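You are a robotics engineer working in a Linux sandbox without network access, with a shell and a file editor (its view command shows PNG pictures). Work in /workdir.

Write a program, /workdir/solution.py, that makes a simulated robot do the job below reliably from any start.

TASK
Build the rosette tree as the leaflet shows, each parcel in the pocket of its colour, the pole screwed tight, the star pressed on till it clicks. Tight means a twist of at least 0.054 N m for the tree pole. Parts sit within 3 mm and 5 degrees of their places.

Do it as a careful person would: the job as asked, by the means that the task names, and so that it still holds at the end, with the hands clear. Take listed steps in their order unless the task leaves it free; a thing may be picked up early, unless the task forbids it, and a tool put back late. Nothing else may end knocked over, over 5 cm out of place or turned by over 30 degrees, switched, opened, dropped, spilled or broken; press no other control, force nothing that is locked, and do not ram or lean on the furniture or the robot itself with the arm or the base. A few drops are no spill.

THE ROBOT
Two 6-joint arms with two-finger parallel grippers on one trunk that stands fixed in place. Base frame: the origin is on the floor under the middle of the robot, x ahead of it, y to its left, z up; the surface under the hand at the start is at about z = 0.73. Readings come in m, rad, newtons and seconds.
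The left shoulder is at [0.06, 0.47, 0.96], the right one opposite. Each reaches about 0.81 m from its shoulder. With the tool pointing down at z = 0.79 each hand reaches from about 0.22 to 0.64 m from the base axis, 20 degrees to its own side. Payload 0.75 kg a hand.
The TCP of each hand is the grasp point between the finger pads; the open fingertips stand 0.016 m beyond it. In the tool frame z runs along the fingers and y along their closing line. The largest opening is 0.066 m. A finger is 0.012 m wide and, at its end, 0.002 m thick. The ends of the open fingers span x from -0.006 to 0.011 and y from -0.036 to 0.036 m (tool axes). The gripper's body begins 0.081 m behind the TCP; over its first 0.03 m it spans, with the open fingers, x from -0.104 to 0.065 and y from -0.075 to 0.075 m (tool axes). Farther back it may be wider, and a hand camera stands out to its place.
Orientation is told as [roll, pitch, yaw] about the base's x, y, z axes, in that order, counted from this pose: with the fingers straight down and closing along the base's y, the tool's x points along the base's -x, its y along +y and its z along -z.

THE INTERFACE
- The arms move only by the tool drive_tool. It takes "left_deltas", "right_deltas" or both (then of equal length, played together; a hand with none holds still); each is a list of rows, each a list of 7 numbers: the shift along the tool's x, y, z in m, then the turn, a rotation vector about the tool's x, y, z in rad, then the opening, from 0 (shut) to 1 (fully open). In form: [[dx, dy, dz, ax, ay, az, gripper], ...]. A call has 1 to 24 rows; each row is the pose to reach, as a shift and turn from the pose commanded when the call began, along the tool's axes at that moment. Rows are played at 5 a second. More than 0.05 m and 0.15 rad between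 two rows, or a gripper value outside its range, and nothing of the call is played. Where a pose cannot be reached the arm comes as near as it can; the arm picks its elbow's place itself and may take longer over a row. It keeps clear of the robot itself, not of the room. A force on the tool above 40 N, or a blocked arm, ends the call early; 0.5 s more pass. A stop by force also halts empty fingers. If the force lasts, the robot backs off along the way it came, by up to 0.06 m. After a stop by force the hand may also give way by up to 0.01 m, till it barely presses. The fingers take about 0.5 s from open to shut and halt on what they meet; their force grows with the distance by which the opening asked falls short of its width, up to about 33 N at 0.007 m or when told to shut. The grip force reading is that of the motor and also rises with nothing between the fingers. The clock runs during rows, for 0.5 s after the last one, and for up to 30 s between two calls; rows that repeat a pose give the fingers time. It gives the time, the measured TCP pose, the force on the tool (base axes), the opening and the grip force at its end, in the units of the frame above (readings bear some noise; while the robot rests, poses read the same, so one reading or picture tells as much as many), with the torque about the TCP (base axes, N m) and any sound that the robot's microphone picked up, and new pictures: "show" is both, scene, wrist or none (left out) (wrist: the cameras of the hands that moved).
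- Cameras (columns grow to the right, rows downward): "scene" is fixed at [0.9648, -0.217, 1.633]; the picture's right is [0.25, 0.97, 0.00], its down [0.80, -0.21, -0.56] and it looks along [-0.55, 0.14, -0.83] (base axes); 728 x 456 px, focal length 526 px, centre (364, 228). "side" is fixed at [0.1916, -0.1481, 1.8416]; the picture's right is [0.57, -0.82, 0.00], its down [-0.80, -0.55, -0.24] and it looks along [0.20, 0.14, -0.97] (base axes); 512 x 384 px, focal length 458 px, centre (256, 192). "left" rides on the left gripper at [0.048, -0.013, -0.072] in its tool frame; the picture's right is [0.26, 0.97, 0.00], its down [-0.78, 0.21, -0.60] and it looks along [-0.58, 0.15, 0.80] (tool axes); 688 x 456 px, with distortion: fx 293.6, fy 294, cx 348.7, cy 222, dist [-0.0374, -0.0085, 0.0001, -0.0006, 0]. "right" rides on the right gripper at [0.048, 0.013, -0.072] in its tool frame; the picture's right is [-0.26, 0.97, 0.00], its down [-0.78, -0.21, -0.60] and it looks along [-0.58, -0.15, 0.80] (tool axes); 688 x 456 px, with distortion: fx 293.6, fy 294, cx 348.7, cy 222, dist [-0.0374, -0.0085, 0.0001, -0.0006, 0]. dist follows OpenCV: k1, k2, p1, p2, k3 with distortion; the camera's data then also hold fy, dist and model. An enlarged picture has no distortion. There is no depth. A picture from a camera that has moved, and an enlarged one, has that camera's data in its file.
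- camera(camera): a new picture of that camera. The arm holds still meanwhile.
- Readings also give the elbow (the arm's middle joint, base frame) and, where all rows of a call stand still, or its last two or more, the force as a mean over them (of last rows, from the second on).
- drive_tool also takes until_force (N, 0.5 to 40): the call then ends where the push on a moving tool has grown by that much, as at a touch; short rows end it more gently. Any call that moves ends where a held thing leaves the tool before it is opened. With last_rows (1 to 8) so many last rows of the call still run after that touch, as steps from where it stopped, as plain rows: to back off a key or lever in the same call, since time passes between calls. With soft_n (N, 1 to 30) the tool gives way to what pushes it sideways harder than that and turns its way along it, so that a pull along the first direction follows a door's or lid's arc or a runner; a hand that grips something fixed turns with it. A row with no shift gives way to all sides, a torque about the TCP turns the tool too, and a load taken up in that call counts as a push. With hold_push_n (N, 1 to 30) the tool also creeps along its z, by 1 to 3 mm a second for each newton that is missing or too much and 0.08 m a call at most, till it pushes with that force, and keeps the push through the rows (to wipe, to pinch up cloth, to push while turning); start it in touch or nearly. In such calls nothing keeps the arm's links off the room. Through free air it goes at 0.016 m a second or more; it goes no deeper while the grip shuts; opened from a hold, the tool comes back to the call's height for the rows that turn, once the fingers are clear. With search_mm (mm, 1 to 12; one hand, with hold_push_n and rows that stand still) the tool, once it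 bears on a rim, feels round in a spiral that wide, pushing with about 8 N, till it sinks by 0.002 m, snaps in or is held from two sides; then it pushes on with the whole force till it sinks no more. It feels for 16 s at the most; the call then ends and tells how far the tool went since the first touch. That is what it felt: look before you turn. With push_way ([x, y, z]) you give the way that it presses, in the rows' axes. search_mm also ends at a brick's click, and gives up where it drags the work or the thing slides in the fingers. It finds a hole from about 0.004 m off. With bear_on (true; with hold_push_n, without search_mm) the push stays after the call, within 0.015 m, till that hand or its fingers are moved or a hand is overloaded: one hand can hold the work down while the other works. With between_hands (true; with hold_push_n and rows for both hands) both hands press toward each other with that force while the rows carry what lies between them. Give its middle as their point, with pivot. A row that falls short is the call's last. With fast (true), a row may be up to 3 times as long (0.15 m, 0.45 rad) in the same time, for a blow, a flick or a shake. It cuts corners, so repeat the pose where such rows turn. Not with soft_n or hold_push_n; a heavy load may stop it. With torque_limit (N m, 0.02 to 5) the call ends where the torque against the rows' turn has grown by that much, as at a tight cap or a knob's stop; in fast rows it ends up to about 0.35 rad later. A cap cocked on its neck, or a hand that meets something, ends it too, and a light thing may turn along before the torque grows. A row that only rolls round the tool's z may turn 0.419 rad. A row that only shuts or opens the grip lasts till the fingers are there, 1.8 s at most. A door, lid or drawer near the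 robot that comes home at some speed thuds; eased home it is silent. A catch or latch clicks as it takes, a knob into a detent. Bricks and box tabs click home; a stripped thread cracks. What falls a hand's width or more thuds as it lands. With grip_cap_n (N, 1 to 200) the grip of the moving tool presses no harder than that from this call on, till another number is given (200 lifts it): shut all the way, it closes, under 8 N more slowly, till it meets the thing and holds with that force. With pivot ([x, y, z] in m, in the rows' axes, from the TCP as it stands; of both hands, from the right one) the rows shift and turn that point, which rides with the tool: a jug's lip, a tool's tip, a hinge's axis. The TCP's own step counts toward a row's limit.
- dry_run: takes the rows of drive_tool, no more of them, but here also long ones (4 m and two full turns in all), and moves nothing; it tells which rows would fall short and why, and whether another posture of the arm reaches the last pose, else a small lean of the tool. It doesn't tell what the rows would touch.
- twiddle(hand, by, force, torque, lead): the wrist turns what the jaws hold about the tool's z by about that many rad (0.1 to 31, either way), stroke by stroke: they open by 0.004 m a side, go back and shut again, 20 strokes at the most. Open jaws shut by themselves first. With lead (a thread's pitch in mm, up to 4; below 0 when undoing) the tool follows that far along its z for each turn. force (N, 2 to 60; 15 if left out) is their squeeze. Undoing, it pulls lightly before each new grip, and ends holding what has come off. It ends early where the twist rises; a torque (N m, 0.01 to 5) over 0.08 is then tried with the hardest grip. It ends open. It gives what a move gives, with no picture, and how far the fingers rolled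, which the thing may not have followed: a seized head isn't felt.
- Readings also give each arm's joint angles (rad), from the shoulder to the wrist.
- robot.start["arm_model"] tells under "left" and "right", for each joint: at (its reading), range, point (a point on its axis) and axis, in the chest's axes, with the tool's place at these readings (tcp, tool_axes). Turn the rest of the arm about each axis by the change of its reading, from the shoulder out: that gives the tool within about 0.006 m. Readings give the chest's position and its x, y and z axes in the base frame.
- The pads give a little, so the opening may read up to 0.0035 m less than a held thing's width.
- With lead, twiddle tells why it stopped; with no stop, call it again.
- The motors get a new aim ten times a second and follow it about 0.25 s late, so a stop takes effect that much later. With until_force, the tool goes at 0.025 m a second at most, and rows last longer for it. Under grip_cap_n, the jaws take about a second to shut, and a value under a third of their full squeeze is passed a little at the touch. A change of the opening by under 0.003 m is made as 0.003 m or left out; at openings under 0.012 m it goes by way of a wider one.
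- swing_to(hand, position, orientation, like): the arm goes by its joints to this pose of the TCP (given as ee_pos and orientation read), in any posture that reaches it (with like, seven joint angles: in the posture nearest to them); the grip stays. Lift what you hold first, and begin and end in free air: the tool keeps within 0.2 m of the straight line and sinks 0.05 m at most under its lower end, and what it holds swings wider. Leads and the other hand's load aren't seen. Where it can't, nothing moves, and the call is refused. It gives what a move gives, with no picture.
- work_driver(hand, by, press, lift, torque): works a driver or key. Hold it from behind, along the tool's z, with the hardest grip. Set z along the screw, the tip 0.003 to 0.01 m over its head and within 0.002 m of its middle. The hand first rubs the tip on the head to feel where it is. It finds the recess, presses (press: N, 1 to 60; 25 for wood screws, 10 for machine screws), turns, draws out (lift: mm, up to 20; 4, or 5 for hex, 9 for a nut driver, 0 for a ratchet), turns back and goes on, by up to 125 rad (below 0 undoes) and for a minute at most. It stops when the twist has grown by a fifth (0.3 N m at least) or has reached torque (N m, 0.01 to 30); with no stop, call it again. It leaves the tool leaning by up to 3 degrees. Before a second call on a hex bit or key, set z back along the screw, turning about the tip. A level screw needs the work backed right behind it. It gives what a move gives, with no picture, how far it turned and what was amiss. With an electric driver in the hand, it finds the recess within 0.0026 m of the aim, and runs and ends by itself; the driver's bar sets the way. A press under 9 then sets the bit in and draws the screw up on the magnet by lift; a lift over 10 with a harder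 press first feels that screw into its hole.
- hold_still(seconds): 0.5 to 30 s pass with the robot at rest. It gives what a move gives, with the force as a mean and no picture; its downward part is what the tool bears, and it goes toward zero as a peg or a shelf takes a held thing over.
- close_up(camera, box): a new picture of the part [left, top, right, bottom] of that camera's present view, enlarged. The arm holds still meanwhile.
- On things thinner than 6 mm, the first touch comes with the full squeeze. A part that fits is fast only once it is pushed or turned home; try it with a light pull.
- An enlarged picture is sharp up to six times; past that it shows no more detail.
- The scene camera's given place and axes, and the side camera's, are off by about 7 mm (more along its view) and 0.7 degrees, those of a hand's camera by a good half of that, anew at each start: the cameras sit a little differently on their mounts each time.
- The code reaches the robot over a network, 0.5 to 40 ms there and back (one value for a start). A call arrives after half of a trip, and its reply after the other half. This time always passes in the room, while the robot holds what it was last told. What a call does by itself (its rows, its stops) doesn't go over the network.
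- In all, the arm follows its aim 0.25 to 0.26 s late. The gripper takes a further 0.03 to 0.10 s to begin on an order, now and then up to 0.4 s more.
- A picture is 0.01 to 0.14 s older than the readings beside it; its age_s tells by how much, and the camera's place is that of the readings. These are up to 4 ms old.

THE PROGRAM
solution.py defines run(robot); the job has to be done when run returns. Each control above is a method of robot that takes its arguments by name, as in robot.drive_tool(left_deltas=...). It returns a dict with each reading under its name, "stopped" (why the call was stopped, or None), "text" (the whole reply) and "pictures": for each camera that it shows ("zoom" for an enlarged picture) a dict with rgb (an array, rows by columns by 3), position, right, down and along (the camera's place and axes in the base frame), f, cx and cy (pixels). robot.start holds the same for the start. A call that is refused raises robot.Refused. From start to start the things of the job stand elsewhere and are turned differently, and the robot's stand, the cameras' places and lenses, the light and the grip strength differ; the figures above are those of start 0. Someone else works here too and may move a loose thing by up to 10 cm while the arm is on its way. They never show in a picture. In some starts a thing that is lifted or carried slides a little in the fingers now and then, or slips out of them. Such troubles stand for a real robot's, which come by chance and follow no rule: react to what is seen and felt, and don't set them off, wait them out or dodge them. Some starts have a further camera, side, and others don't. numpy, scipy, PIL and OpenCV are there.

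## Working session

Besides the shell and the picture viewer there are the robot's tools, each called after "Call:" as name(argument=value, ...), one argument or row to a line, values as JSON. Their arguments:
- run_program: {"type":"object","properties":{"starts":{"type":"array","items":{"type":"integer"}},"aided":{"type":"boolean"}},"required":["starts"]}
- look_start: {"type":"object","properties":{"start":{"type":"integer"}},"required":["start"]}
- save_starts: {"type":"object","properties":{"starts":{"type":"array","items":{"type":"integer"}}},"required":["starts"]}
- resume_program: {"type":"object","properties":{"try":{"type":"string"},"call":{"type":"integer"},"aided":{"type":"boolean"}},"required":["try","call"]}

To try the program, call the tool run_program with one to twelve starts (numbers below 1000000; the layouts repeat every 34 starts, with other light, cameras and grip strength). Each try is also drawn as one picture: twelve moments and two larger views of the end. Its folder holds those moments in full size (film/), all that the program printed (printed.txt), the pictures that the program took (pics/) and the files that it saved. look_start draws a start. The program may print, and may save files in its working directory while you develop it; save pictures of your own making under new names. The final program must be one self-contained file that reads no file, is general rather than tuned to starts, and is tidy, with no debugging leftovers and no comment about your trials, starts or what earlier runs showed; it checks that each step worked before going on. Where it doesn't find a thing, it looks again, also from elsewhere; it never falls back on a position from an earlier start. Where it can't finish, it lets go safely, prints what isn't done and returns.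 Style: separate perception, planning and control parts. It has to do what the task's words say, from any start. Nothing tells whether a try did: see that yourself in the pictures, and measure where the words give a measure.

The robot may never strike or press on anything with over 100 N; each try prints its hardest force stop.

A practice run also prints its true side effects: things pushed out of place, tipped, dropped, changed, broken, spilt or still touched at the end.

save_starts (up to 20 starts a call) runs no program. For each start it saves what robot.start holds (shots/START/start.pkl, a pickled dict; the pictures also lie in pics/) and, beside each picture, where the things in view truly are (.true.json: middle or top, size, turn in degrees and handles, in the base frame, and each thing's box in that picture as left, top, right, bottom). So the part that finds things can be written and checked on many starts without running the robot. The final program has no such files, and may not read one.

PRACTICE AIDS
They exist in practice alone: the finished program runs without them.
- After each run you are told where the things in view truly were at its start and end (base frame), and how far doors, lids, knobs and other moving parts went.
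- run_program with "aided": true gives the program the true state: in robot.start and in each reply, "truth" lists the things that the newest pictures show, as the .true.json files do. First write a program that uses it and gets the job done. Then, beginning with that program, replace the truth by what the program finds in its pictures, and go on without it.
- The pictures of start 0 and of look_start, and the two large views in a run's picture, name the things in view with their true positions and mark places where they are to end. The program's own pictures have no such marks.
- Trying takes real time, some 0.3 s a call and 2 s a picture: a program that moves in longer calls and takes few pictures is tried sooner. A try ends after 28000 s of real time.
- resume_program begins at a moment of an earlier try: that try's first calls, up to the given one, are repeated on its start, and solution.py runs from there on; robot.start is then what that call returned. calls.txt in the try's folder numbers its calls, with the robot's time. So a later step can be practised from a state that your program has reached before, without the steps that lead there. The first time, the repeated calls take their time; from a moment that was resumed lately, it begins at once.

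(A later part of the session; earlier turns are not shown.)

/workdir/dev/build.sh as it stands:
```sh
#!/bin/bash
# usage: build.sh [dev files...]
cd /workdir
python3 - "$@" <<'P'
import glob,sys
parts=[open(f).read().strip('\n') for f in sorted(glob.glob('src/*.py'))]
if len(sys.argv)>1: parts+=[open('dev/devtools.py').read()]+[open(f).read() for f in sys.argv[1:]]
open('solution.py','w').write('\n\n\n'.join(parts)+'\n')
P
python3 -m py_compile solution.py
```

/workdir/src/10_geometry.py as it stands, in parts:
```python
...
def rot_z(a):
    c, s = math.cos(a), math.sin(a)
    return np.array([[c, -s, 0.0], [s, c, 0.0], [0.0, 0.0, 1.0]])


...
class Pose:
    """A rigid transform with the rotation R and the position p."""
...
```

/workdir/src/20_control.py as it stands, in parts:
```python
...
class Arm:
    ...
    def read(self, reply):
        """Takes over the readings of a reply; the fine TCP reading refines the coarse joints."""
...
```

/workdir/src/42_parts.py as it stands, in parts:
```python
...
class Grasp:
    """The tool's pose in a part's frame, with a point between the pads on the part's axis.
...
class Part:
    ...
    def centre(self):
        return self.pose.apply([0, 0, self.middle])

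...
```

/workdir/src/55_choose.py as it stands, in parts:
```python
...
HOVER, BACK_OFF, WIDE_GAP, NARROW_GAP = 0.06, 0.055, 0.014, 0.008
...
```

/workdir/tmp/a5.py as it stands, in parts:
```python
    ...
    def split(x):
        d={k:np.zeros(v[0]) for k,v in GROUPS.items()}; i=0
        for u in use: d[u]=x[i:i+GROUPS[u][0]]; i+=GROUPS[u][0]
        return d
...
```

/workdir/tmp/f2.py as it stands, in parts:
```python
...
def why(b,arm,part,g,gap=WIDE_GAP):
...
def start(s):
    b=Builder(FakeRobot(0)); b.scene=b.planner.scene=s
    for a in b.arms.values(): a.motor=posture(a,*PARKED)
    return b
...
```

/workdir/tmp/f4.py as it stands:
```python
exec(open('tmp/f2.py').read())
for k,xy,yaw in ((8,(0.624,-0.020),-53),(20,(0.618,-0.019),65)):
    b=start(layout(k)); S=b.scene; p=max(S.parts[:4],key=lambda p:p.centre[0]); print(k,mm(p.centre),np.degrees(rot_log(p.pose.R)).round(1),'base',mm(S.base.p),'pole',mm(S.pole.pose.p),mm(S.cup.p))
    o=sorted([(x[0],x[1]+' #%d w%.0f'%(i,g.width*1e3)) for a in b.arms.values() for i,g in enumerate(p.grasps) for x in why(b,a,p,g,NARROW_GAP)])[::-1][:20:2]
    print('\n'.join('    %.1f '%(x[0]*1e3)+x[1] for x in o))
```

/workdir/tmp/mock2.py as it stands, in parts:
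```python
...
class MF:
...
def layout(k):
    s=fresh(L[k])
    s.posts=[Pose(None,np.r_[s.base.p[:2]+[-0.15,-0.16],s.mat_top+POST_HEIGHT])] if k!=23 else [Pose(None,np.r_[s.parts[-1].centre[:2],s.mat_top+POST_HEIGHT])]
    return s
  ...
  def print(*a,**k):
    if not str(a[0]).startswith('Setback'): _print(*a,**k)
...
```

```bash
cd /workdir && cat src/60_crew.py && sed -n 1,230p src/65_build.py
```

```text
# =============================================================================================
# Control: getting about, looking, taking and letting go
# =============================================================================================

class Crew:
    """Both arms in the scene. `taken` is the run by which the last part was picked up."""

    def __init__(self, robot):
        self.arms = {side: Arm(robot, side) for side in ("left", "right")}
        self.arms["left"].mate, self.arms["right"].mate = self.arms["right"], self.arms["left"]
        self.scene = Scene()
        self.planner = Planner(self.scene, list(self.arms.values()))
        self.casts, self.surveys, self.taken = {}, 0, None

    @property
    def holder(self):
        return next((arm for arm in self.arms.values() if arm.part), None)

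    def travel(self, arm, goal):
        """Swings to some joint angles by a free route; a load is kept well over the table."""
        if goal is None:
            raise Trouble(f"a pose is out of the {arm.side} arm's reach")
        brink = self.scene.mat[0, 0] + 0.08 if arm.part else -np.inf
        for stop in route(Figure(arm, arm.width, loaded=True), self.planner.room(arm), arm.q, goal, brink):
            start = arm.q
            count = int(np.abs((stop - start) * [1, 1, 1, 0.5, 0.5, 0.3]).max()) + 1
            for k in range(1, count + 1):
                arm.swing(start + (stop - start) * k / count)

    def park(self, arm):
        parked = posture(arm, *PARKED)
        if np.abs(arm.q - parked).max() > 0.1:
            self.travel(arm, parked)

    def watch(self, arm, stops, point, radius):
        """Close pictures of a place from each of some postures."""
        views = []
        for q in stops:
            self.travel(arm, q)
            views.append(arm.look(point, radius))
            arm.visits.append(arm.pose.p)
        return views

    # ----- surveys

    def first_survey(self):
        """Looks the table over, calibrates the arms from the pictures and finds everything."""
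        scene, views = self.scene, []
        self.surveys += 1
        for arm in self.arms.values():
            arm.swing(posture(arm, *PARKED))
        for arm in self.arms.values():
            for q in survey_postures(arm, self.surveys - 1):
                arm.swing(q)
                views.append(arm.look())
            arm.swing(posture(arm, *PARKED))
        scene.leaflet = find_leaflet(calibrate(self.arms, views))
        self.casts = {side: colour_cast([view for view in views if view.side == side]) for side in self.arms}
        finder = Finder(scene, views, self.casts, self.surveys - 1)
        scene.mat, scene.base = finder.find_mat(), finder.find_base()
        finder.find_parts(scene.parts)
        scene.posts += finder.find_posts()

    def survey(self, parts):
        """Looks the table over again for some parts."""
        views = []
        self.surveys += 1
        for arm in self.arms.values():
            self.park(arm)
        for arm in self.arms.values():
            arm.grip(FULL_OPENING)
            for q in survey_postures(arm, self.surveys - 1):
                if self.planner.room(arm).clearance(Figure(arm, arm.width).at(q)) > 0.02:
                    self.travel(arm, q)
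                    views.append(arm.look())
            self.park(arm)
        Finder(self.scene, views, self.casts, self.surveys - 1).find_parts(parts)

    # ----- taking and letting go

    def check_lying(self, part, views, reach):
        """Brings a lying part's pose up to date from close pictures."""
        screens = [*self.scene.others(part), (BASE, self.scene.base)]
        fit = gauge_lying(part, views, self.scene.rival_poses(part), reach, screens)
        overturned = part.kind == "rosette" and self.planner.afloat(part, fit.pose) < -0.005
        if overturned or fit.support < part.sure or tinted_share(part, fit, self.casts) < part.tinted:
            self.scene.refuted.append(part.centre[:2])
            part.pose = None
            raise Missing(f"the {part.name} does not lie as it was seen")
        part.pose, part.spread = min(part.alike(fit.pose), key=lambda pose: pose.gap(part.pose)[1]), fit.spread

    def check_held(self, arm, radius=0.02):
        """Brings the held part's pose in the hand up to date; gives the picture."""
        part = arm.part
        view = arm.look(arm.pose.apply(PADS), max(radius, part.sight))
        fit = gauge_held(part, view, arm.pose @ arm.hold, self.scene.others(part))
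        if fit.support < 0.9 * part.sure:
            raise Askew(f"the {part.name} does not sit well in the hand")
        arm.hold = arm.pose.inverse() @ fit.pose
        return view

    def take(self, part, run):
        """Picks a part up, looking at it closely on the way."""
        arm, grasp, way_in = run.arm, run.grasp.pose, run.poses[0].p - run.poses[-1].p
        part.pose = planned = run.poses[-1] @ grasp.inverse()

        def confirm(views, reach, slack):
            self.check_lying(part, views, reach)
            shift, turn = planned.gap(part.pose)
            if shift > slack or turn > 0.25:
                raise Trouble(f"the {part.name} has shifted")

        arm.tries.append(run.grasp)
        self.park(arm.mate)
        arm.grip(run.opening)
        tools = poses_around(run.poses[0], (0, 20, 40), (-35, 0, 35), (-20, 0, 20))
        targets, seen_at = [(part.solid, planned)], run.poses[-1].apply(PADS)
        room, screens = self.planner.room(arm), self.scene.others(part)
        stops = vantages(arm, room, tools, run.joints[0], targets, screens, run.poses[-1])
        views = self.watch(arm, stops, seen_at, part.sight + 0.015)
        confirm(views, 0.01, 0.008)
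        self.travel(arm, arm.links.inverse((part.pose @ grasp).shifted(way_in), arm.q))
        arm.line((part.pose @ grasp).shifted(way_in / 5), pace=0.6)
        arm.nudge((part.pose @ grasp).shifted(way_in / 10))
        confirm(views + [arm.look(seen_at, part.sight + 0.004)], 0.004, 0.012)
        arm.home_in(part.pose @ grasp, lead=way_in / 20, tolerance=0.001)
        arm.relax()
        miss = arm.pose.inverse() @ part.pose @ grasp
        if np.linalg.norm(miss.p) > 0.007:
            raise Blocked(f"the fingers do not get round the {part.name}")
        self.taken = run._replace(poses=[(part.pose @ grasp).shifted(way_in), part.pose @ grasp])
        arm.grip(run.grasp.width + 0.006, rows=2)
        arm.grip(0, rows=7, grip_cap_n=part.squeeze)
        arm.part, arm.hold, part.pose = part, Pose(miss.R, miss.p * [1, 0, 1]) @ run.grasp.firm.pose.inverse(), None
        arm.check_load()
        arm.line(arm.pose.shifted(UP * HOVER), pace=0.6)

    def let_go(self, arm, opening, way_out):
        """Opens the fingers and draws them off; gives a close picture of the part left behind."""
        part, seen_at = arm.part, arm.pose.apply(PADS)
        arm.relax()
        part.pose, arm.part = arm.pose @ arm.hold, None
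        arm.grip(opening, rows=4)
        arm.line(arm.pose.shifted(way_out), pace=0.6)
        return arm.look(seen_at, part.sight + 0.01)

    def put_down(self, arm, spot=None):
        """Lays the held part on a spot, on free mat, or else where it came from, however it has slid in the hand."""
        part = arm.part
        spots = [spot] if spot else itertools.islice(self.planner.spots(part), 40 * (part.kind != "pole"))
        run = cheapest(self.planner.take(arm, part, self.taken.grasp.firm, spot) for spot in spots) or self.taken
        tool = run.poses[-1]
        lying, points = tool @ run.grasp.firm.pose.inverse(), part.solid.quads.reshape(-1, 3)
        self.travel(arm, arm.links.inverse(tool.shifted(HOVER * UP), run.joints[-1]))
        with contextlib.suppress(Askew):
            self.check_held(arm)
        held = tool @ arm.hold
        drop = lying.apply(points)[:, 2].min() - held.apply(points)[:, 2].min()
        tool = tool.shifted(np.r_[(lying.apply(part.tip) - held.apply(part.tip))[:2], drop])
        arm.line(tool.shifted(0.01 * UP), pace=0.6)
        arm.home_in(tool.shifted(0.001 * UP), tolerance=0.0015)
        view = self.let_go(arm, run.opening, run.poses[0].p - run.poses[-1].p)
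        part.pose, part.spread = lying, [0.006, 0.006, 0.003, part.wobble, part.wobble, 0.3]
        self.check_lying(part, [view], 0.01)

    def get_clear(self, arm):
        """Draws a hand back from whatever it is close to. What is well on the pole is let go."""
        part, pole = arm.part, self.scene.pole
        if part and pole.placed:
            x, y, z = pole.pose.inverse().apply((arm.pose @ arm.hold).apply(part.tip))
            if z < -0.018 and math.hypot(x, y) < 0.01:
                arm.part = None
        if self.planner.room(arm).clearance(Figure(arm, arm.width, loaded=True).at(arm.q)) < 0.01:
            if arm.opening == 0 and not arm.part:
                arm.grip(min(arm.width + WIDE_GAP, FULL_OPENING))
            with contextlib.suppress(Trouble):
                arm.line(arm.pose.shifted(0.03 * UP) if arm.part else backed_off(arm.pose), pace=0.5)
# =============================================================================================
# Control: building the tree
# =============================================================================================

class Builder(Crew):
    """Puts the parts in their places.

    attempts:   how often the held part may still be brought to its seat before it is taken anew
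    brought:    the part that was last brought to its seat and is not yet known to be there
    unfastened: the pole or the star that is set on but not yet fast, with its run
    rescues:    how many parts may still be shifted ahead of time
    reseatings: how often the star may still be taken off again to be set straight
    """

    SETBACKS, STEPS, ATTEMPTS = 16, 240, 5

    def __init__(self, robot):
        super().__init__(robot)
        self.attempts, self.brought, self.unfastened, self.rescues, self.reseatings = 0, None, None, 4, 2

    # ----- checks

    def check_base(self, view, screens):
        scene = self.scene
        fit = gauge(BASE, [view], scene.base, [0.002] * 3 + [0.004, 0.004, 0.02], 0.007, scene.others() + screens)
        if fit.support < 0.35:
            raise Trouble("the base is not where it was seen")
        scene.move_base(fit.pose)

    def check_seated(self, part, views, seat):
        """Counts a part as placed if pictures show it in its seat."""
        part.pose, part.spread = seat, [0.002, 0.002, 0.002, 0.05, 0.05, 0.1]
        self.check_lying(part, views, 0.006)
        tilted = part.kind == "parcel" and angle_between(part.pose.R[:, 2], seat.R[:, 2]) > 0.08
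        if tilted or abs(part.pose.p[2] - seat.p[2]) > (0.004 if part.kind == "parcel" else 0.0065):
            part.pose = part.pose if part.kind == "parcel" else None
            raise Trouble(f"the {part.name} does not sit in its place")
        part.pose, part.placed, self.brought = Pose(seat.R, self.scene.seat(part).p), True, None

    def inspect(self, part, pose):
        """Close pictures from two sides of where a part may be, by whichever arm can take them."""
        middle, screens = pose.apply(part.solid.middle), self.scene.others(part)
        for arm in self.arms.values():
            with contextlib.suppress(Trouble):
                self.park(arm.mate)
                arm.grip(FULL_OPENING)
                room, tools = self.planner.room(arm), poses_facing(arm, middle)
                stops = vantages(arm, room, tools, None, [(part.solid, pose)], screens)
                return self.watch(arm, stops, middle, part.sight + 0.012)
        raise Trouble("no arm finds a place to look from")

    def post_watcher(self, run, tools, targets, screens=()):
        """The two postures, the lower one last, in which the free hand sees some targets and is clear of a run."""
        watcher = run.arm.mate
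        watcher.grip(FULL_OPENING)
        room = self.planner.room(watcher, [shape for q in run.joints for shape in arm_blocks(run.arm, q)])
        screens = [*self.scene.others(self.scene.pole), *run.arm.hand, *screens]
        stops = vantages(watcher, room, tools, None, targets, screens)
        return sorted(stops, key=lambda q: -watcher.links.forward(q).p[2])

    def adopt(self, arm, seen):
        """Takes over the held part's tilt as the other hand saw it; gives the shift from that hand's world to this."""
        held = arm.pose @ arm.hold
        held = held.turned(seen.R @ held.R.T, arm.pose.apply(PADS))
        arm.hold = arm.pose.inverse() @ held
        return held.apply(arm.part.tip) - seen.apply(arm.part.tip)

    # ----- the parcels

    def seat_parcel(self, arm, run):
        """Measures the parcel against its pocket and lowers it in."""
        scene, part = self.scene, arm.part
        pocket = scene.base.inverse() @ run.poses[3] @ arm.hold

        def tool(height):
            return scene.base @ pocket.shifted((POCKET_DEPTH + height) * UP) @ arm.hold.inverse()

        def check_upright():
            if angle_between((arm.pose @ arm.hold).R[:, 2], UP) > 0.1:
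                raise Trouble(f"the {part.name} has tipped in the hand")

        self.travel(arm, run.joints[0])
        self.check_held(arm)
        check_upright()
        arm.line(tool(0.007), pace=0.6)
        self.check_base(self.check_held(arm, 0.045), [(part.solid, arm.pose @ arm.hold)])
        tip = arm.hold.apply(part.tip)
        arm.home_in(tool(0.002), tip)
        for height in (-0.0005, -0.003, -0.006):
            arm.edge_to(tool(height), tip, scene.base.p[2])
        self.check_held(arm)
        if (scene.base.inverse() @ arm.pose @ arm.hold).apply(part.tip)[2] > -0.0035:
            raise Trouble(f"the {part.name} does not go into its pocket")
        view = self.let_go(arm, run.opening, run.poses[-1].p - run.poses[-2].p)
        self.check_seated(part, [view], scene.base @ pocket)

    # ----- the pole

    def watch_foot(self, run):
        """Has the free hand look at the pole's foot from two sides and stay there; gives the pictures."""
        base, watcher = self.scene.base, run.arm.mate
        stops = self.post_watcher(run, poses_facing(watcher, base.p + 0.01 * UP), [(POLE_HEEL, base)])
        return self.watch(watcher, stops, base.p + 0.02 * UP, 0.05)

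    def check_hanging_pole(self, arm, run):
        """Has the free hand measure the held pole against the base."""
        scene, foot = self.scene, Pose(None, -POLE_LENGTH * UP)
        arm.relax()
        views = self.watch_foot(run)
        held = arm.pose @ arm.hold
        views = [anchored_on_base(view, scene, [(POLE, held)]) for view in views]
        screens = [*scene.others(), (BASE, scene.base)]
        fit = gauge_crosswise(POLE_FOOT, views, held @ foot, [0.004] * 3 + [0.05, 0.05, 0.001], 0.012, screens)
        if fit.support < 0.5:
            raise Trouble("the pole's foot is not in sight")
        shift = self.adopt(arm, fit.pose @ foot.inverse())
        arm.hold = arm.pose.inverse() @ (arm.pose @ arm.hold).shifted(-shift[2] * UP)
        scene.move_base(scene.base.shifted(shift * [1, 1, 0]))

    def pole_gap(self, watcher):
        """How high the foot of the pole stands over the base."""
        scene = self.scene
        view = anchored_on_base(watcher.look(scene.base.p + 0.02 * UP, 0.05), scene)
        return gauge_gap(view, scene.base, scene.others(scene.pole) + view.screens)

    def seat_pole(self, arm, run):
        """Sets the pole's stud into the base while the other hand watches, and screws it tight."""
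        scene, pole = self.scene, arm.part
        upright = scene.base.inverse() @ run.poses[1] @ arm.hold

        def tool(gap):
            return scene.base @ upright.shifted(gap * UP) @ arm.hold.inverse()

        self.travel(arm, run.joints[0])
        with contextlib.suppress(Askew):
            self.check_held(arm)
        arm.line(tool(STUD_LENGTH + 0.012), pace=0.6)
        self.check_hanging_pole(arm, run)
        tip = arm.hold.apply(pole.tip)
        arm.line(tool(STUD_LENGTH + 0.007), pace=0.6)
        arm.home_in(tool(STUD_LENGTH + 0.002), tip, tolerance=0.0005)
        for depth in (0.0005, 0.0025, 0.0045):
            arm.edge_to(tool(STUD_LENGTH - depth), tip, scene.base.p[2])
        with contextlib.suppress(Trouble):
            self.check_hanging_pole(arm, run)
        x, y, z = (scene.base.inverse() @ arm.pose @ arm.hold).apply(pole.tip)
        if z > -0.0017 or math.hypot(x, y) > 0.004:
            raise Trouble("the pole's stud does not go into the base")
        run.poses[1] = tool(0)
        pole.pose, arm.part, self.unfastened = scene.seat(pole), None, (pole, run)
        self.screw(arm, run)

    def screw(self, arm, run):
        """Turns the pole stroke by stroke until it is down and has been turned well beyond that; then tightens it."""
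        scene, pole = self.scene, self.scene.pole
        angle = (len(run.poses) - 2) * 2 * np.pi / pole.turns
        grasp, gap, turned_when_down = scene.base.inverse() @ run.poses[1], np.inf, 0.0

        def turn(goal, sink=0.0):
            """Takes the hand round the pole, to an angle from where the strokes begin."""
            start = arm.pose
            by = goal - rot_log(start.R @ (scene.base @ grasp).R.T)[2]
            shares = np.linspace(0, 1, int(abs(by) / 0.12) + 2)[1:]
            arm.through([start.turned(rot_z(by * share), scene.base.p).shifted(-UP * sink * share) for share in shares])

        for _ in range(int(50 / angle)):
            if arm.opening:
                arm.home_in(scene.base @ grasp, lead=0 * UP, tolerance=0.001)
                arm.grip(0, rows=5, grip_cap_n=pole.squeeze if gap > 0.0015 else HARDEST_GRIP)
            if arm.width < pole.slimmest:
                pole.pose = self.unfastened = None
                raise Missing("the pole does not stand in the base")
            turn(-angle, 0.001)
            squeeze = arm.squeeze
            arm.relax()
            arm.grip(run.opening)
            gap = self.pole_gap(arm.mate)
            turned_when_down += angle * (gap < 0.0006)
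            if gap < 0.0006 and turned_when_down > 9:
                arm.line(backed_off(arm.pose), pace=0.6)
                return self.tighten(squeeze)
            turn(0)
        raise Trouble("the pole does not screw down")

    def reach_round_pole(self, run):
        """Brings a hand's open fingers round the standing pole; gives the pole's top as that hand sees it."""
        arm, top = run.arm, self.scene.pole.pose
        arm.grip(run.opening)
        self.travel(arm, run.joints[0])
        view = arm.look(run.poses[1].apply(PADS), 0.05)
        fit = gauge(POLE, [view], top, [0.004, 0.004, 0.0005] + [0.001] * 3, 0.012, arm.mate.hand)
        if fit.support < 0.5:
            raise Trouble("the pole is not where it was seen")
        tool = run.poses[1].shifted(fit.pose.p - top.p)
        arm.line(tool, pace=0.6)
        arm.home_in(tool, lead=0 * UP, tolerance=0.001)
        return fit.pose.p

    def tighten(self, squeeze):
        """Turns the pole until the pads of both hands slip, where both can reach it; that doubles one hand's twist.

        `squeeze` is the grip with which one hand has turned it so far.
        """
        pole, runs = self.scene.pole, self.planner.twin_stroke()
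        if runs:
            for arm in self.arms.values():
                self.park(arm)
            centres = {run.arm: self.reach_round_pole(run) for run in runs}
            for arm in centres:
                arm.grip(0, rows=6, grip_cap_n=HARDEST_GRIP)
            arm.turn_with_mate(centres, -min(run.poses[1].gap(run.poses[-2])[1] for run in runs))
            squeeze = sum(arm.squeeze for arm in centres if arm.width > pole.slimmest)
            for run in runs:
                run.arm.grip(run.opening)
            for arm in centres:
                arm.line(backed_off(arm.pose), pace=0.6)
        twist = PAD_FRICTION * pole.radius * squeeze
        if runs and twist < 1.35 * TIGHT:
            raise Trouble("the hands have no firm hold of the pole")
        print(f"The pole is screwed in with about {twist:.3f} N m{', which may not be tight' * bool(twist < TIGHT)}.")
        pole.placed, self.unfastened, self.rescues = True, None, 2

    # ----- what goes onto the pole

    def gauge_from_aside(self, arm, views):
        """The pose of the held part in pictures of the other hand."""
        part = arm.part
        pose, support = gauge_shown(part, views, arm.pose @ arm.hold, arm.hand, arm.width, self.scene.others(part))
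        if support < 0.45:
            raise Askew(f"the {part.name} does not sit well in the hand")
```

```bash
cd /workdir && sed -n 230,460p src/65_build.py
```

```text
            raise Askew(f"the {part.name} does not sit well in the hand")
        return pose

    def watch_entry(self, arm, run):
        """Has the free hand measure the held part against the pole's top and stay there.

        Gives the top's pose as the holding arm has to take it, and a means to see the part again from there.
        """
        scene, part, top, watcher = self.scene, arm.part, self.scene.pole.pose, arm.mate
        held, tall = arm.pose @ arm.hold, part.solid.quads[..., 2].max() - part.tip[2]
        middle, radius = top.p + tall / 2 * UP, max(0.04 + tall / 2, part.radius)
        shown, screens = (part.gripped(arm.width, 0), held), [*scene.others(scene.pole), (part.solid, held)]
        tools = poses_facing(watcher, held.apply(part.tip), (1.1, 1.22, 1.34))
        stops = self.post_watcher(run, tools, [(POLE_TOP, top), shown], [shown])
        stops.sort(key=lambda q: abs(unit(watcher.links.forward(q).p - top.p) @ arm.pose.R[:, 1]))
        views = self.watch(watcher, stops, middle + 0.012 * UP, radius)
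        changes = [bearings(view, POLE_TOP, top, 0.4, screens) for view in views]
        views = [view.moved(change) for view, change in zip(views, changes)]
        shift = self.adopt(arm, self.gauge_from_aside(arm, views))
        return top.shifted(shift), lambda: watcher.look(middle - 0.018 * UP, radius).moved(changes[-1].shifted(shift))

    def enter(self, arm, axes, top, look):
        """Works the held part, with some axes, onto the pole's top; each step is checked in a picture from `look`."""
        part, depth, most = arm.part, -0.002, np.array([0.0015, 0.0015, 0.004])

        def tool(depth):
            return Pose(axes, top.apply(-depth * UP - part.tip)) @ arm.hold.inverse()

        arm.line(tool(-0.009), pace=0.6)
        arm.home_in(tool(depth), arm.hold.apply(part.tip))
        for _ in range(16):
            for stride in part.strides:
                arm.edge_to(tool(depth + stride), arm.hold.apply(part.tip), top.p[2])
            arm.relax()
            view, held, pads = look(), arm.pose @ arm.hold, arm.pose.apply(PADS)
            seen, across = self.gauge_from_aside(arm, [view]), sight_axes(view, top.p)[1:]
            slip = across.T @ across @ ((seen @ held.inverse()).apply(pads) - pads)
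            arm.hold = arm.pose.inverse() @ held.shifted(np.clip(slip, -most, most))
            x, y, z = top.inverse().apply((arm.pose @ arm.hold).apply(part.tip))
            depth, off, tilt = max(-z, -0.002), math.hypot(x, y), angle_between(seen.R[:, 2], top.R[:, 2])
            if tilt > 0.35 or off > 0.005:
                break
            if depth > part.entered and tilt < 0.16:
                return
            if off > 0.0008:
                arm.edge_to(tool(depth), arm.hold.apply(part.tip), top.p[2])
        raise Trouble(f"the {part.name} does not go onto the pole")

    def thread(self, arm, run):
        """Sets the held part on the pole's top while the other hand watches, and guides it down to its seat."""
        scene, part, axes = self.scene, arm.part, (run.poses[3] @ arm.hold).R
        arm.sounds.clear()
        hover = Pose(axes, scene.pole.pose.apply(0.028 * UP - part.tip))
        self.travel(arm, arm.links.inverse(hover @ arm.hold.inverse(), run.joints[0]))
        with contextlib.suppress(Askew):
            self.check_held(arm)
        top, look = self.watch_entry(arm, run)
        if angle_between((arm.pose @ arm.hold).R[:, 2], top.R[:, 2]) > 0.16:
            raise Trouble(f"the {part.name} has tipped in the hand")
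        self.enter(arm, axes, top, look)
        seat = Pose(axes, scene.seat(part).p + top.p - scene.pole.pose.p)
        arm.line(seat.shifted(0.0025 * UP) @ arm.hold.inverse(), pace=0.5)
        view = self.let_go(arm, run.opening, run.poses[-1].p - run.poses[-2].p)
        if part.kind != "star":
            return self.check_seated(part, [view], seat)
        part.pose, part.spread = seat.shifted(0.004 * UP), [0.002, 0.002, 0.004, 0.05, 0.05, 0.1]
        self.park(arm.mate)
        self.press_star(part, run)

    def check_star(self, arm, star):
        """Measures the star on the pole. One that sits askew counts as a loose part that is to be taken again."""
        self.check_lying(star, [arm.look(star.pose.p + 0.02 * UP, star.sight)], 0.008)
        turns = [rot_log(star.pose.R @ seat.R.T) for seat in star.alike(self.scene.seat(star))]
        if self.reseatings and np.abs(turns * np.array([0.6, 0.6, 1])).max(1).min() > 0.065:
            self.reseatings -= 1
            raise Trouble("the star sits askew on the pole")

    def press_star(self, star, run):
        """Bears on the star's shoulders, harder and harder, until it clicks."""
        def clicked():
            return any("snap" in sound or "click" in sound for sound in arm.sounds)

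        arm, start, self.unfastened = run.arm, run.arm.pose, None
        if not clicked():
            self.check_star(arm, star)
        self.unfastened = star, run
        pads = [0.0105 * np.sign(-start.R[2, 0]), 0.001, 0.004]
        tool = Pose(start.R, star.pose.apply(0.0365 * UP) - start.R @ pads)
        arm.line(start.shifted(0.04 * UP), pace=0.6)
        arm.grip(0.022)
        arm.line(tool.shifted(0.02 * UP), pace=0.6)
        arm.home_in(tool.shifted(0.002 * UP), lead=0.006 * UP)
        arm.nudge(tool.shifted(-0.001 * UP), floor=np.inf)
        rest = arm.motor
        for force in range(2, 42, 2):
            if clicked() or arm.force[2] > 34:
                break
            arm.press(rest, force)
        arm.relax()
        arm.line(arm.pose.shifted(0.025 * UP), pace=0.6)
        arm.line(backed_off(arm.pose), pace=0.6)
        if not clicked():
            raise Trouble("the star has not clicked")
        star.placed, self.unfastened, self.brought = True, None, None

    # ----- the job

    def run_errand(self, errand):
        self.attempts = 0
        self.take(errand.part, errand.take)
        if errand.spot:
            return self.put_down(self.holder, errand.spot)
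        self.attempts = self.ATTEMPTS * (2 if errand.part.kind == "pole" else 1)

    def deliver(self, arm):
        """Brings the held part to its seat."""
        part, self.attempts = arm.part, self.attempts - 1
        self.park(arm.mate)
        run = self.planner.put(arm, part, self.taken.grasp.firm, arm.hold)
        if not run:
            self.attempts = 0
            raise Trouble(f"the {part.name} cannot be brought on as it is held")
        self.brought = part
        {"parcel": self.seat_parcel, "pole": self.seat_pole}.get(part.kind, self.thread)(arm, run)

    def fasten(self, part, run):
        """Goes back to the pole or the star that is not fast yet."""
        arm = run.arm
        self.park(arm.mate)
        arm.grip(run.opening)
        tool = backed_off(run.poses[1]) if part.kind == "pole" else run.poses[-1]
        self.travel(arm, arm.links.inverse(tool, run.joints[1]))
        if part.kind == "star":
            return self.press_star(part, run)
        self.watch_foot(run)
        arm.line(run.poses[1], pace=0.6)
        self.screw(arm, run)

    def seek_on_tree(self, part):
        """Looks whether a part that was brought has got to its seat after all, or has stuck on the pole's top."""
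        scene = self.scene
        if part.kind not in ("pole", "star"):
            with contextlib.suppress(Trouble):
                seat = scene.seat(part)
                self.check_seated(part, self.inspect(part, seat), seat)
        if scene.pole.placed and not part.pose:
            with contextlib.suppress(Trouble):
                pose, spread = scene.cocked_poses(part)[0]
                views = self.inspect(part, pose)
                part.pose, part.spread = pose, spread
                self.check_lying(part, views, 0.006)

    def recover(self):
        """Gets the hands clear, and free unless they may try again; then seeks what is not known to be somewhere."""
        scene = self.scene
        for arm in self.arms.values():
            self.get_clear(arm)
        if self.holder and self.attempts:
            return
        if self.holder:
            self.brought = None
            self.put_down(self.holder)
        if self.brought and not self.brought.pose:
            self.seek_on_tree(self.brought)
        if not all(part.pose for part in scene.parts):
            self.survey([part for part in scene.loose() if not self.unfastened or part is not self.unfastened[0]])
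            self.rescues = max(self.rescues, 1)

    def step(self):
        """Does the next thing that has to be done."""
        scene = self.scene
        if not scene.base:
            self.first_survey()
            if not all(part.pose for part in scene.parts):
                raise Missing("not all parts have been found")
        elif self.unfastened:
            self.fasten(*self.unfastened)
        elif self.holder:
            self.deliver(self.holder)
        elif self.rescues:
            errand = self.planner.rescue()
            self.rescues = self.rescues - 1 if errand else 0
            if errand:
                self.run_errand(errand)
        elif errand := self.planner.next_errand():
            self.run_errand(errand)
        else:
            for part in scene.due():
                part.pose = None
            raise Missing(f"there is no way to bring the {part.name}")

    def build(self):
        """Works until all is placed or one part has met too many setbacks; gives the last trouble, if any is left."""
        trouble, setbacks = None, collections.Counter()
        for _ in range(self.STEPS):
            left = len(self.scene.loose())
            if not left or setbacks[left] > self.SETBACKS:
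                break
            for arm in self.arms.values() if not setbacks[left] else ():
                arm.visits, arm.tries = [], []
            try:
                if trouble and self.scene.base:
                    self.recover()
                else:
                    self.step()
                trouble = None
            except (Trouble, ValueError, IndexError, cv2.error) as new:
                print(f"Setback: {new}.")
                trouble = new
                setbacks[left] += 4 if isinstance(new, Blocked) else 1
        return trouble

    def finish(self):
        """Lays down what is still held and takes both hands away."""
        for arm in self.arms.values() if self.scene.base else ():
            with contextlib.suppress(Trouble):
                self.get_clear(arm)
                if arm.part:
                    self.put_down(arm)
            with contextlib.suppress(Trouble):
                self.park(arm)


def run(robot):
    builder = Builder(robot)
    trouble = builder.build()
    builder.finish()
    left = [part.name for part in builder.scene.loose()]
    print(f"Not done ({trouble}); not in place: {', '.join(left)}" if left else "The tree is built.")
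```

```bash
cd /workdir && dev/build.sh dev/harness.py && OMP_NUM_THREADS=1 python3 tmp/f4.py; ls; ls -d tries/* 2>/dev/null | tail -15; nproc
```

```text
8 [623.8 -16.9 749.6] [-0.   0.  37.3] base [522.1 -7.1 759.5] pole [611.2 -112.5 973.7] [608.0 -109.2 769.5]
    -1.1 r l0.80 h20 pc5.4 pole4:-1 #80 w31
    -4.6 r l0.80 h46 pc2.3 pole4:-5 #79 w29
    -5.0 r l0.95 h46 pc3.6 base:1 fence:2 cup:1 pole4:-5 #100 w29
    -5.4 r l0.95 h20 pc2.8 base:-5 pole4:-1 #94 w31
    -5.6 r l0.95 h46 pc3.5 base:2 pole4:-6 #93 w29
    -5.7 r l0.95 h46 pc3.2 base:-0 fence:1 cup:1 pole4:-6 #86 w29
    -6.2 r l0.80 h37 pc1.4 pole4:-6 #77 w26
    -6.4 r l0.80 h54 pc3.5 pole4:-6 #81 w31
    -6.6 r l0.95 h54 pc1.7 base:1 cup:2 pole4:-7 #102 w31
    -6.7 r l0.95 h54 pc2.1 pole4:-7 #95 w31
20 [621.9 -16.3 750.3] [-0.   0.  64.6] base [526.2 -7.5 760.1] pole [613.8 -111.6 975.4] [612.5 -107.6 770.1]
    0.6 r l0.80 h20 pc5.6 pole4:1 #178 w37
    0.5 r l0.87 h20 pc2.8 base:3 pole4:0 #181 w37
    -4.0 r l0.80 h36 pc2.5 base:3 pole4:-4 #68 w35
    -4.2 r l0.80 h36 pc1.1 base:2 pole4:-4 #82 w35
    -4.7 r l0.80 h47 pc3.3 pole4:-5 #73 w31
    -4.7 r l0.80 h47 pc2.1 base:2 pole4:-5 #80 w31
    -4.8 r l0.80 h47 pc3.2 base:2 pole4:-5 #66 w31
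    -4.8 r l0.95 h26 pc1.6 base:-5 pole4:-4 #185 w37
    -4.9 r l0.95 h20 pc1.3 base:-5 pole4:3 #184 w37
    -4.9 r l0.87 h26 pc1.2 base:4 pole4:-5 #182 w37
__pycache__
data
dev
pics
runs
shots
solution.py
src
src_bak_063
src_bak_065
src_bak_066
start0
tmp
2
```

```bash
cd /workdir && ls runs | tail -14; ls runs/066* | head -60
```

```text
065_start32
065_start33
066_start340
066_start342
066_start343
066_start344
066_start348
066_start349
066_start350
066_start351
066_start360
066_start363
066_start365
066_start366
runs/066_start340:
calls.txt
film
film.png
pics
printed.txt
solution.py

runs/066_start342:
calls.txt
film
film.png
pics
printed.txt
solution.py

runs/066_start343:
calls.txt
film
film.png
pics
printed.txt
solution.py

runs/066_start344:
calls.txt
film
film.png
pics
printed.txt
solution.py

runs/066_start348:
calls.txt
film
film.png
pics
printed.txt
solution.py

runs/066_start349:
calls.txt
film
film.png
pics
printed.txt
solution.py

runs/066_start350:
calls.txt
film
film.png
pics
printed.txt
solution.py

runs/066_start351:
calls.txt
film
film.png
```

```bash
cd /workdir && cat runs/066_start348/printed.txt | head -30; ls runs/066_start348/film runs/066_start348/pics | head -60; cat runs/066_start360/printed.txt; cat runs/066_start365/printed.txt
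```

```text
Setback: there is no way to bring the blue parcel.
Setback: there is no way to bring the blue parcel.
Setback: there is no way to bring the blue parcel.
Setback: there is no way to bring the blue parcel.
Setback: there is no way to bring the blue parcel.
Setback: there is no way to bring the blue parcel.
Setback: there is no way to bring the blue parcel.
Setback: there is no way to bring the blue parcel.
Setback: there is no way to bring the blue parcel.
Setback: there is no way to bring the blue parcel.
Setback: there is no way to bring the blue parcel.
Setback: there is no way to bring the blue parcel.
Setback: there is no way to bring the blue parcel.
Setback: there is no way to bring the blue parcel.
Setback: there is no way to bring the blue parcel.
Setback: there is no way to bring the blue parcel.
Setback: there is no way to bring the blue parcel.
Not done (there is no way to bring the blue parcel); not in place: red parcel, blue parcel, wood pole, brown trunk, giant green rosette, red bead, huge cream rosette, red bead, large green rosette, red bead, medium cream rosette, red bead, small green rosette, red bead, little cream rosette, red bead, tiny green rosette, gold star
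runs/066_start348/film:
00_0s.png
01_47s.png
02_102s.png
03_159s.png
04_253s.png
05_376s.png
06_606s.png
07_804s.png
08_1000s.png
09_1228s.png
10_1442s.png
11_1761s.png

runs/066_start348/pics:
000_left.json
000_left.png
000_right.json
000_right.png
000_scene.json
000_scene.png
000_side.json
000_side.png
006_left.json
006_left.png
009_left.json
009_left.png
013_left.json
013_left.png
016_left.json
016_left.png
019_left.json
019_left.png
023_left.json
023_left.png
026_left.json
026_left.png
030_left.json
030_left.png
033_left.json
033_left.png
036_left.json
036_left.png
040_left.json
040_left.png
043_left.json
043_left.png
047_left.json
047_left.png
050_left.json
050_left.png
053_left.json
053_left.png
058_right.json
058_right.png
061_right.json
061_right.png
065_right.json
065_right.png
068_right.json
Setback: the red parcel does not go into its pocket.
Setback: the red parcel has tipped in the hand.
Setback: there is no way to bring the red parcel.
Setback: there is no way to bring the red parcel.
The pole is screwed in with about 0.126 N m.
The tree is built.
The pole is screwed in with about 0.118 N m.
Setback: the medium cream rosette is not in the hand.
Setback: the medium cream rosette does not lie as it was seen.
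Setback: the medium cream rosette does not lie as it was seen.
Setback: the medium cream rosette does not lie as it was seen.
Setback: the medium cream rosette does not lie as it was seen.
Setback: the medium cream rosette does not lie as it was seen.
Setback: the medium cream rosette does not lie as it was seen.
Setback: there is no way to bring the medium cream rosette.
Setback: the medium cream rosette does not lie as it was seen.
Setback: the medium cream rosette does not lie as it was seen.
Setback: the medium cream rosette does not lie as it was seen.
Setback: the medium cream rosette does not lie as it was seen.
Setback: the medium cream rosette does not lie as it was seen.
Setback: there is no way to bring the medium cream rosette.
Setback: the medium cream rosette does not lie as it was seen.
Setback: the medium cream rosette does not lie as it was seen.
Setback: the medium cream rosette does not lie as it was seen.
Not done (the medium cream rosette does not lie as it was seen); not in place: red bead, medium cream rosette, small green rosette, red bead, little cream rosette, red bead, tiny green rosette, gold star
```

View /workdir/runs/066_start348/film.png

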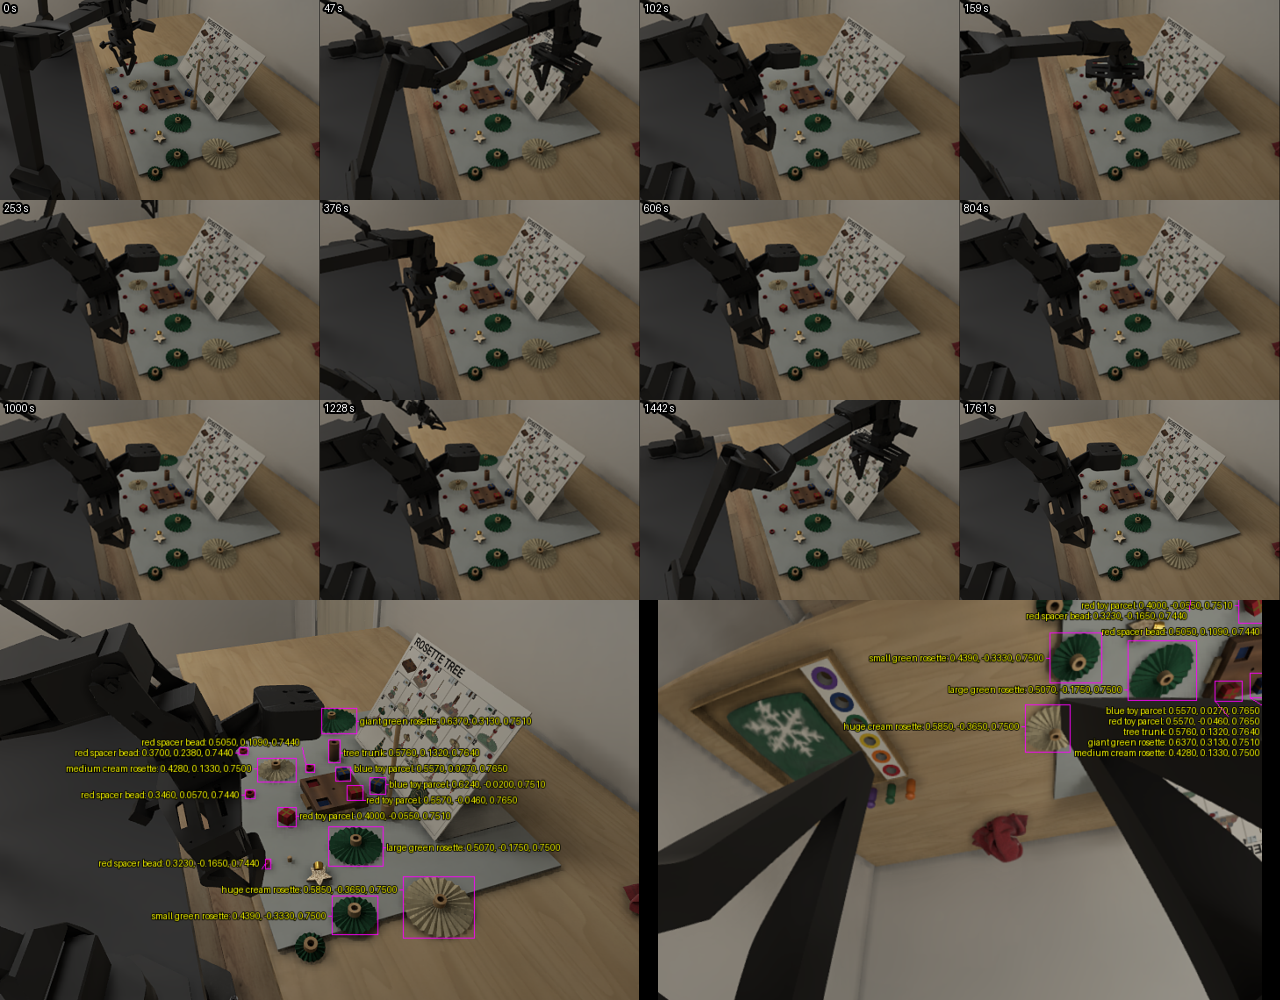

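```bash
cd /workdir && cat > tmp/f5.py <<'EOF'
exec(open('tmp/f2.py').read())
k=int(sys.argv[1])
b=start(layout(k)); S=b.scene; p=max(S.parts[:4],key=lambda p:p.centre[0])
S.parts[0].__class__.alike
res=[]
for lean in (0.75,0.8,0.87,0.95,1.03):
  for pad,depth in ((10,2),(14,4),(14,2),(17,9)):
    for sk in np.arange(-0.78,0.79,0.13):
        w=26*(math.cos(abs(sk))+math.sin(abs(sk)))
        g=Grasp(0,w,lean,(4,pad),-depth,Pose(rot_z(sk)))
        for a in b.arms.values():
            for x in why(b,a,p,g,NARROW_GAP):
                res.append((x[0],x[1]+' pad%d d%d sk%.2f'%(pad,depth,sk)))
res.sort(reverse=True)
seen=set()
for x in res:
    key=x[1].split('pc')[0]+x[1].split('pad')[1]
    if key in seen: continue
    seen.add(key); print('%.1f'%(x[0]*1e3),x[1])
    if len(seen)>34: break
EOF
(OMP_NUM_THREADS=1 python3 tmp/f5.py 8 > tmp/f5_8.txt &  OMP_NUM_THREADS=1 python3 tmp/f5.py 20 > tmp/f5_20.txt; wait); cat tmp/f5_8.txt; echo; head -20 tmp/f5_20.txt
```

```text
-3.0 r l0.95 h22 pc1.5 base:-3 pole4:-3 pad14 d2 sk-0.26
-3.0 r l0.95 h15 pc3.7 base:-3 pad14 d2 sk-0.39
-3.1 r l0.80 h22 pc3.5 pole4:-3 pad17 d9 sk-0.26
-3.2 r l0.87 h22 pc1.6 base:0 pole4:-3 pad17 d9 sk-0.26
-3.2 r l0.87 h22 pc1.6 pole4:-3 pad14 d2 sk-0.26
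-3.2 r l0.87 h22 pc1.8 base:3 pole4:-3 pad14 d4 sk-0.26
-3.2 r l0.87 h22 pc3.5 base:3 pole4:-3 pad10 d2 sk-0.26
-3.3 r l0.80 h22 pc4.3 pole4:-3 pad14 d2 sk-0.26
-3.4 r l0.80 h22 pc4.7 pole4:-3 pad14 d4 sk-0.26
-3.4 r l0.80 h52 pc3.4 pole4:-3 pad14 d2 sk0.26
-3.5 r l0.80 h52 pc3.1 pole4:-3 pad14 d4 sk0.26
-3.6 r l0.87 h52 pc2.0 base:4 pole4:-4 pad17 d9 sk0.26
-3.7 r l0.87 h52 pc3.0 pole4:-4 pad10 d2 sk0.26
-3.7 r l0.95 h52 pc1.8 pole4:-4 pad14 d2 sk0.26
-3.7 r l0.95 h52 pc1.5 pole4:-4 pad14 d4 sk0.26
-3.9 r l0.80 h52 pc2.6 pole4:-4 pad17 d9 sk0.26
-3.9 r l0.80 h52 pc5.4 pole4:-4 pad10 d2 sk0.26
-3.9 r l0.87 h52 pc1.9 pole4:-4 pad14 d2 sk0.26
-4.0 r l0.87 h52 pc2.1 pole4:-4 pad14 d4 sk0.26
-4.0 r l0.95 h52 pc2.4 pole4:-4 pad10 d2 sk0.26
-4.1 r l1.03 h52 pc2.1 base:4 fence:1 cup:1 pole4:-4 pad10 d2 sk0.26
-4.3 r l0.80 h45 pc2.3 pole4:-4 pad14 d2 sk0.13
-4.3 r l0.80 h45 pc2.5 pole4:-4 pad14 d4 sk0.13
-4.5 r l0.80 h45 pc2.3 pole4:-4 pad17 d9 sk0.13
-4.6 r l0.87 h60 pc3.7 base:3 pole4:-5 pad17 d9 sk0.39
-4.6 r l0.87 h45 pc2.8 base:3 pole4:-5 pad10 d2 sk0.13
-4.6 r l0.95 h45 pc3.8 base:2 pole4:-5 pad14 d2 sk0.13
-4.7 r l0.95 h45 pc3.8 base:2 pole4:-5 pad14 d4 sk0.13
-4.7 r l0.87 h45 pc1.8 base:3 pole4:-5 pad17 d9 sk0.13
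-4.7 r l0.95 h45 pc4.0 base:1 fence:2 cup:1 pole4:-5 pad17 d9 sk0.13
-4.8 r l0.75 h45 pc3.2 pole4:-5 pad14 d2 sk0.13
-4.8 r l0.75 h45 pc3.5 pole4:-5 pad14 d4 sk0.13
-5.0 r l0.87 h45 pc2.4 pole4:-5 pad14 d2 sk0.13
-5.0 r l0.87 h45 pc2.5 pole4:-5 pad14 d4 sk0.13
-5.0 r l0.95 h22 pc1.7 base:-5 pole4:-3 pad14 d4 sk-0.26

1.0 r l0.80 h19 pc5.4 pole4:1 pad14 d2 sk0.78
0.9 r l0.80 h19 pc5.2 pole4:1 pad14 d4 sk0.78
0.9 r l0.80 h19 pc5.2 pole4:1 pad17 d9 sk0.78
0.8 r l0.87 h19 pc2.6 pole4:1 pad14 d2 sk0.78
0.8 r l0.80 h20 pc4.2 pole4:1 pad17 d9 sk-0.78
0.7 r l0.87 h19 pc2.4 base:3 pole4:1 pad14 d4 sk0.78
0.7 r l0.87 h19 pc4.3 base:3 pole4:1 pad10 d2 sk0.78
0.5 r l0.87 h20 pc3.9 base:3 pole4:0 pad10 d2 sk-0.78
0.4 r l0.87 h20 pc2.3 base:0 pole4:1 pad17 d9 sk-0.78
0.4 r l0.87 h19 pc2.6 base:0 pole4:1 pad17 d9 sk0.78
0.3 r l0.80 h20 pc5.0 pole4:0 pad14 d2 sk-0.78
0.3 r l0.80 h20 pc4.8 pole4:0 pad14 d4 sk-0.78
0.2 r l0.87 h20 pc2.4 pole4:0 pad14 d2 sk-0.78
0.2 r l0.87 h20 pc2.6 base:3 pole4:0 pad14 d4 sk-0.78
-2.9 r l0.95 h20 pc1.4 base:-3 pole4:3 pad14 d2 sk-0.78
-2.9 r l0.95 h19 pc1.5 base:-3 pole4:4 pad14 d2 sk0.78
-3.1 l l0.95 h-40 pc6.4 base:-3 trunk5:-1 pad14 d2 sk-0.26
-3.1 l l0.95 h-48 pc7.1 base:-3 pad14 d2 sk-0.39
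-4.1 r l0.95 h27 pc2.2 base:-3 pole4:-4 pad14 d2 sk-0.65
-4.5 r l0.87 h35 pc2.8 base:0 pole4:-5 pad17 d9 sk-0.52
```

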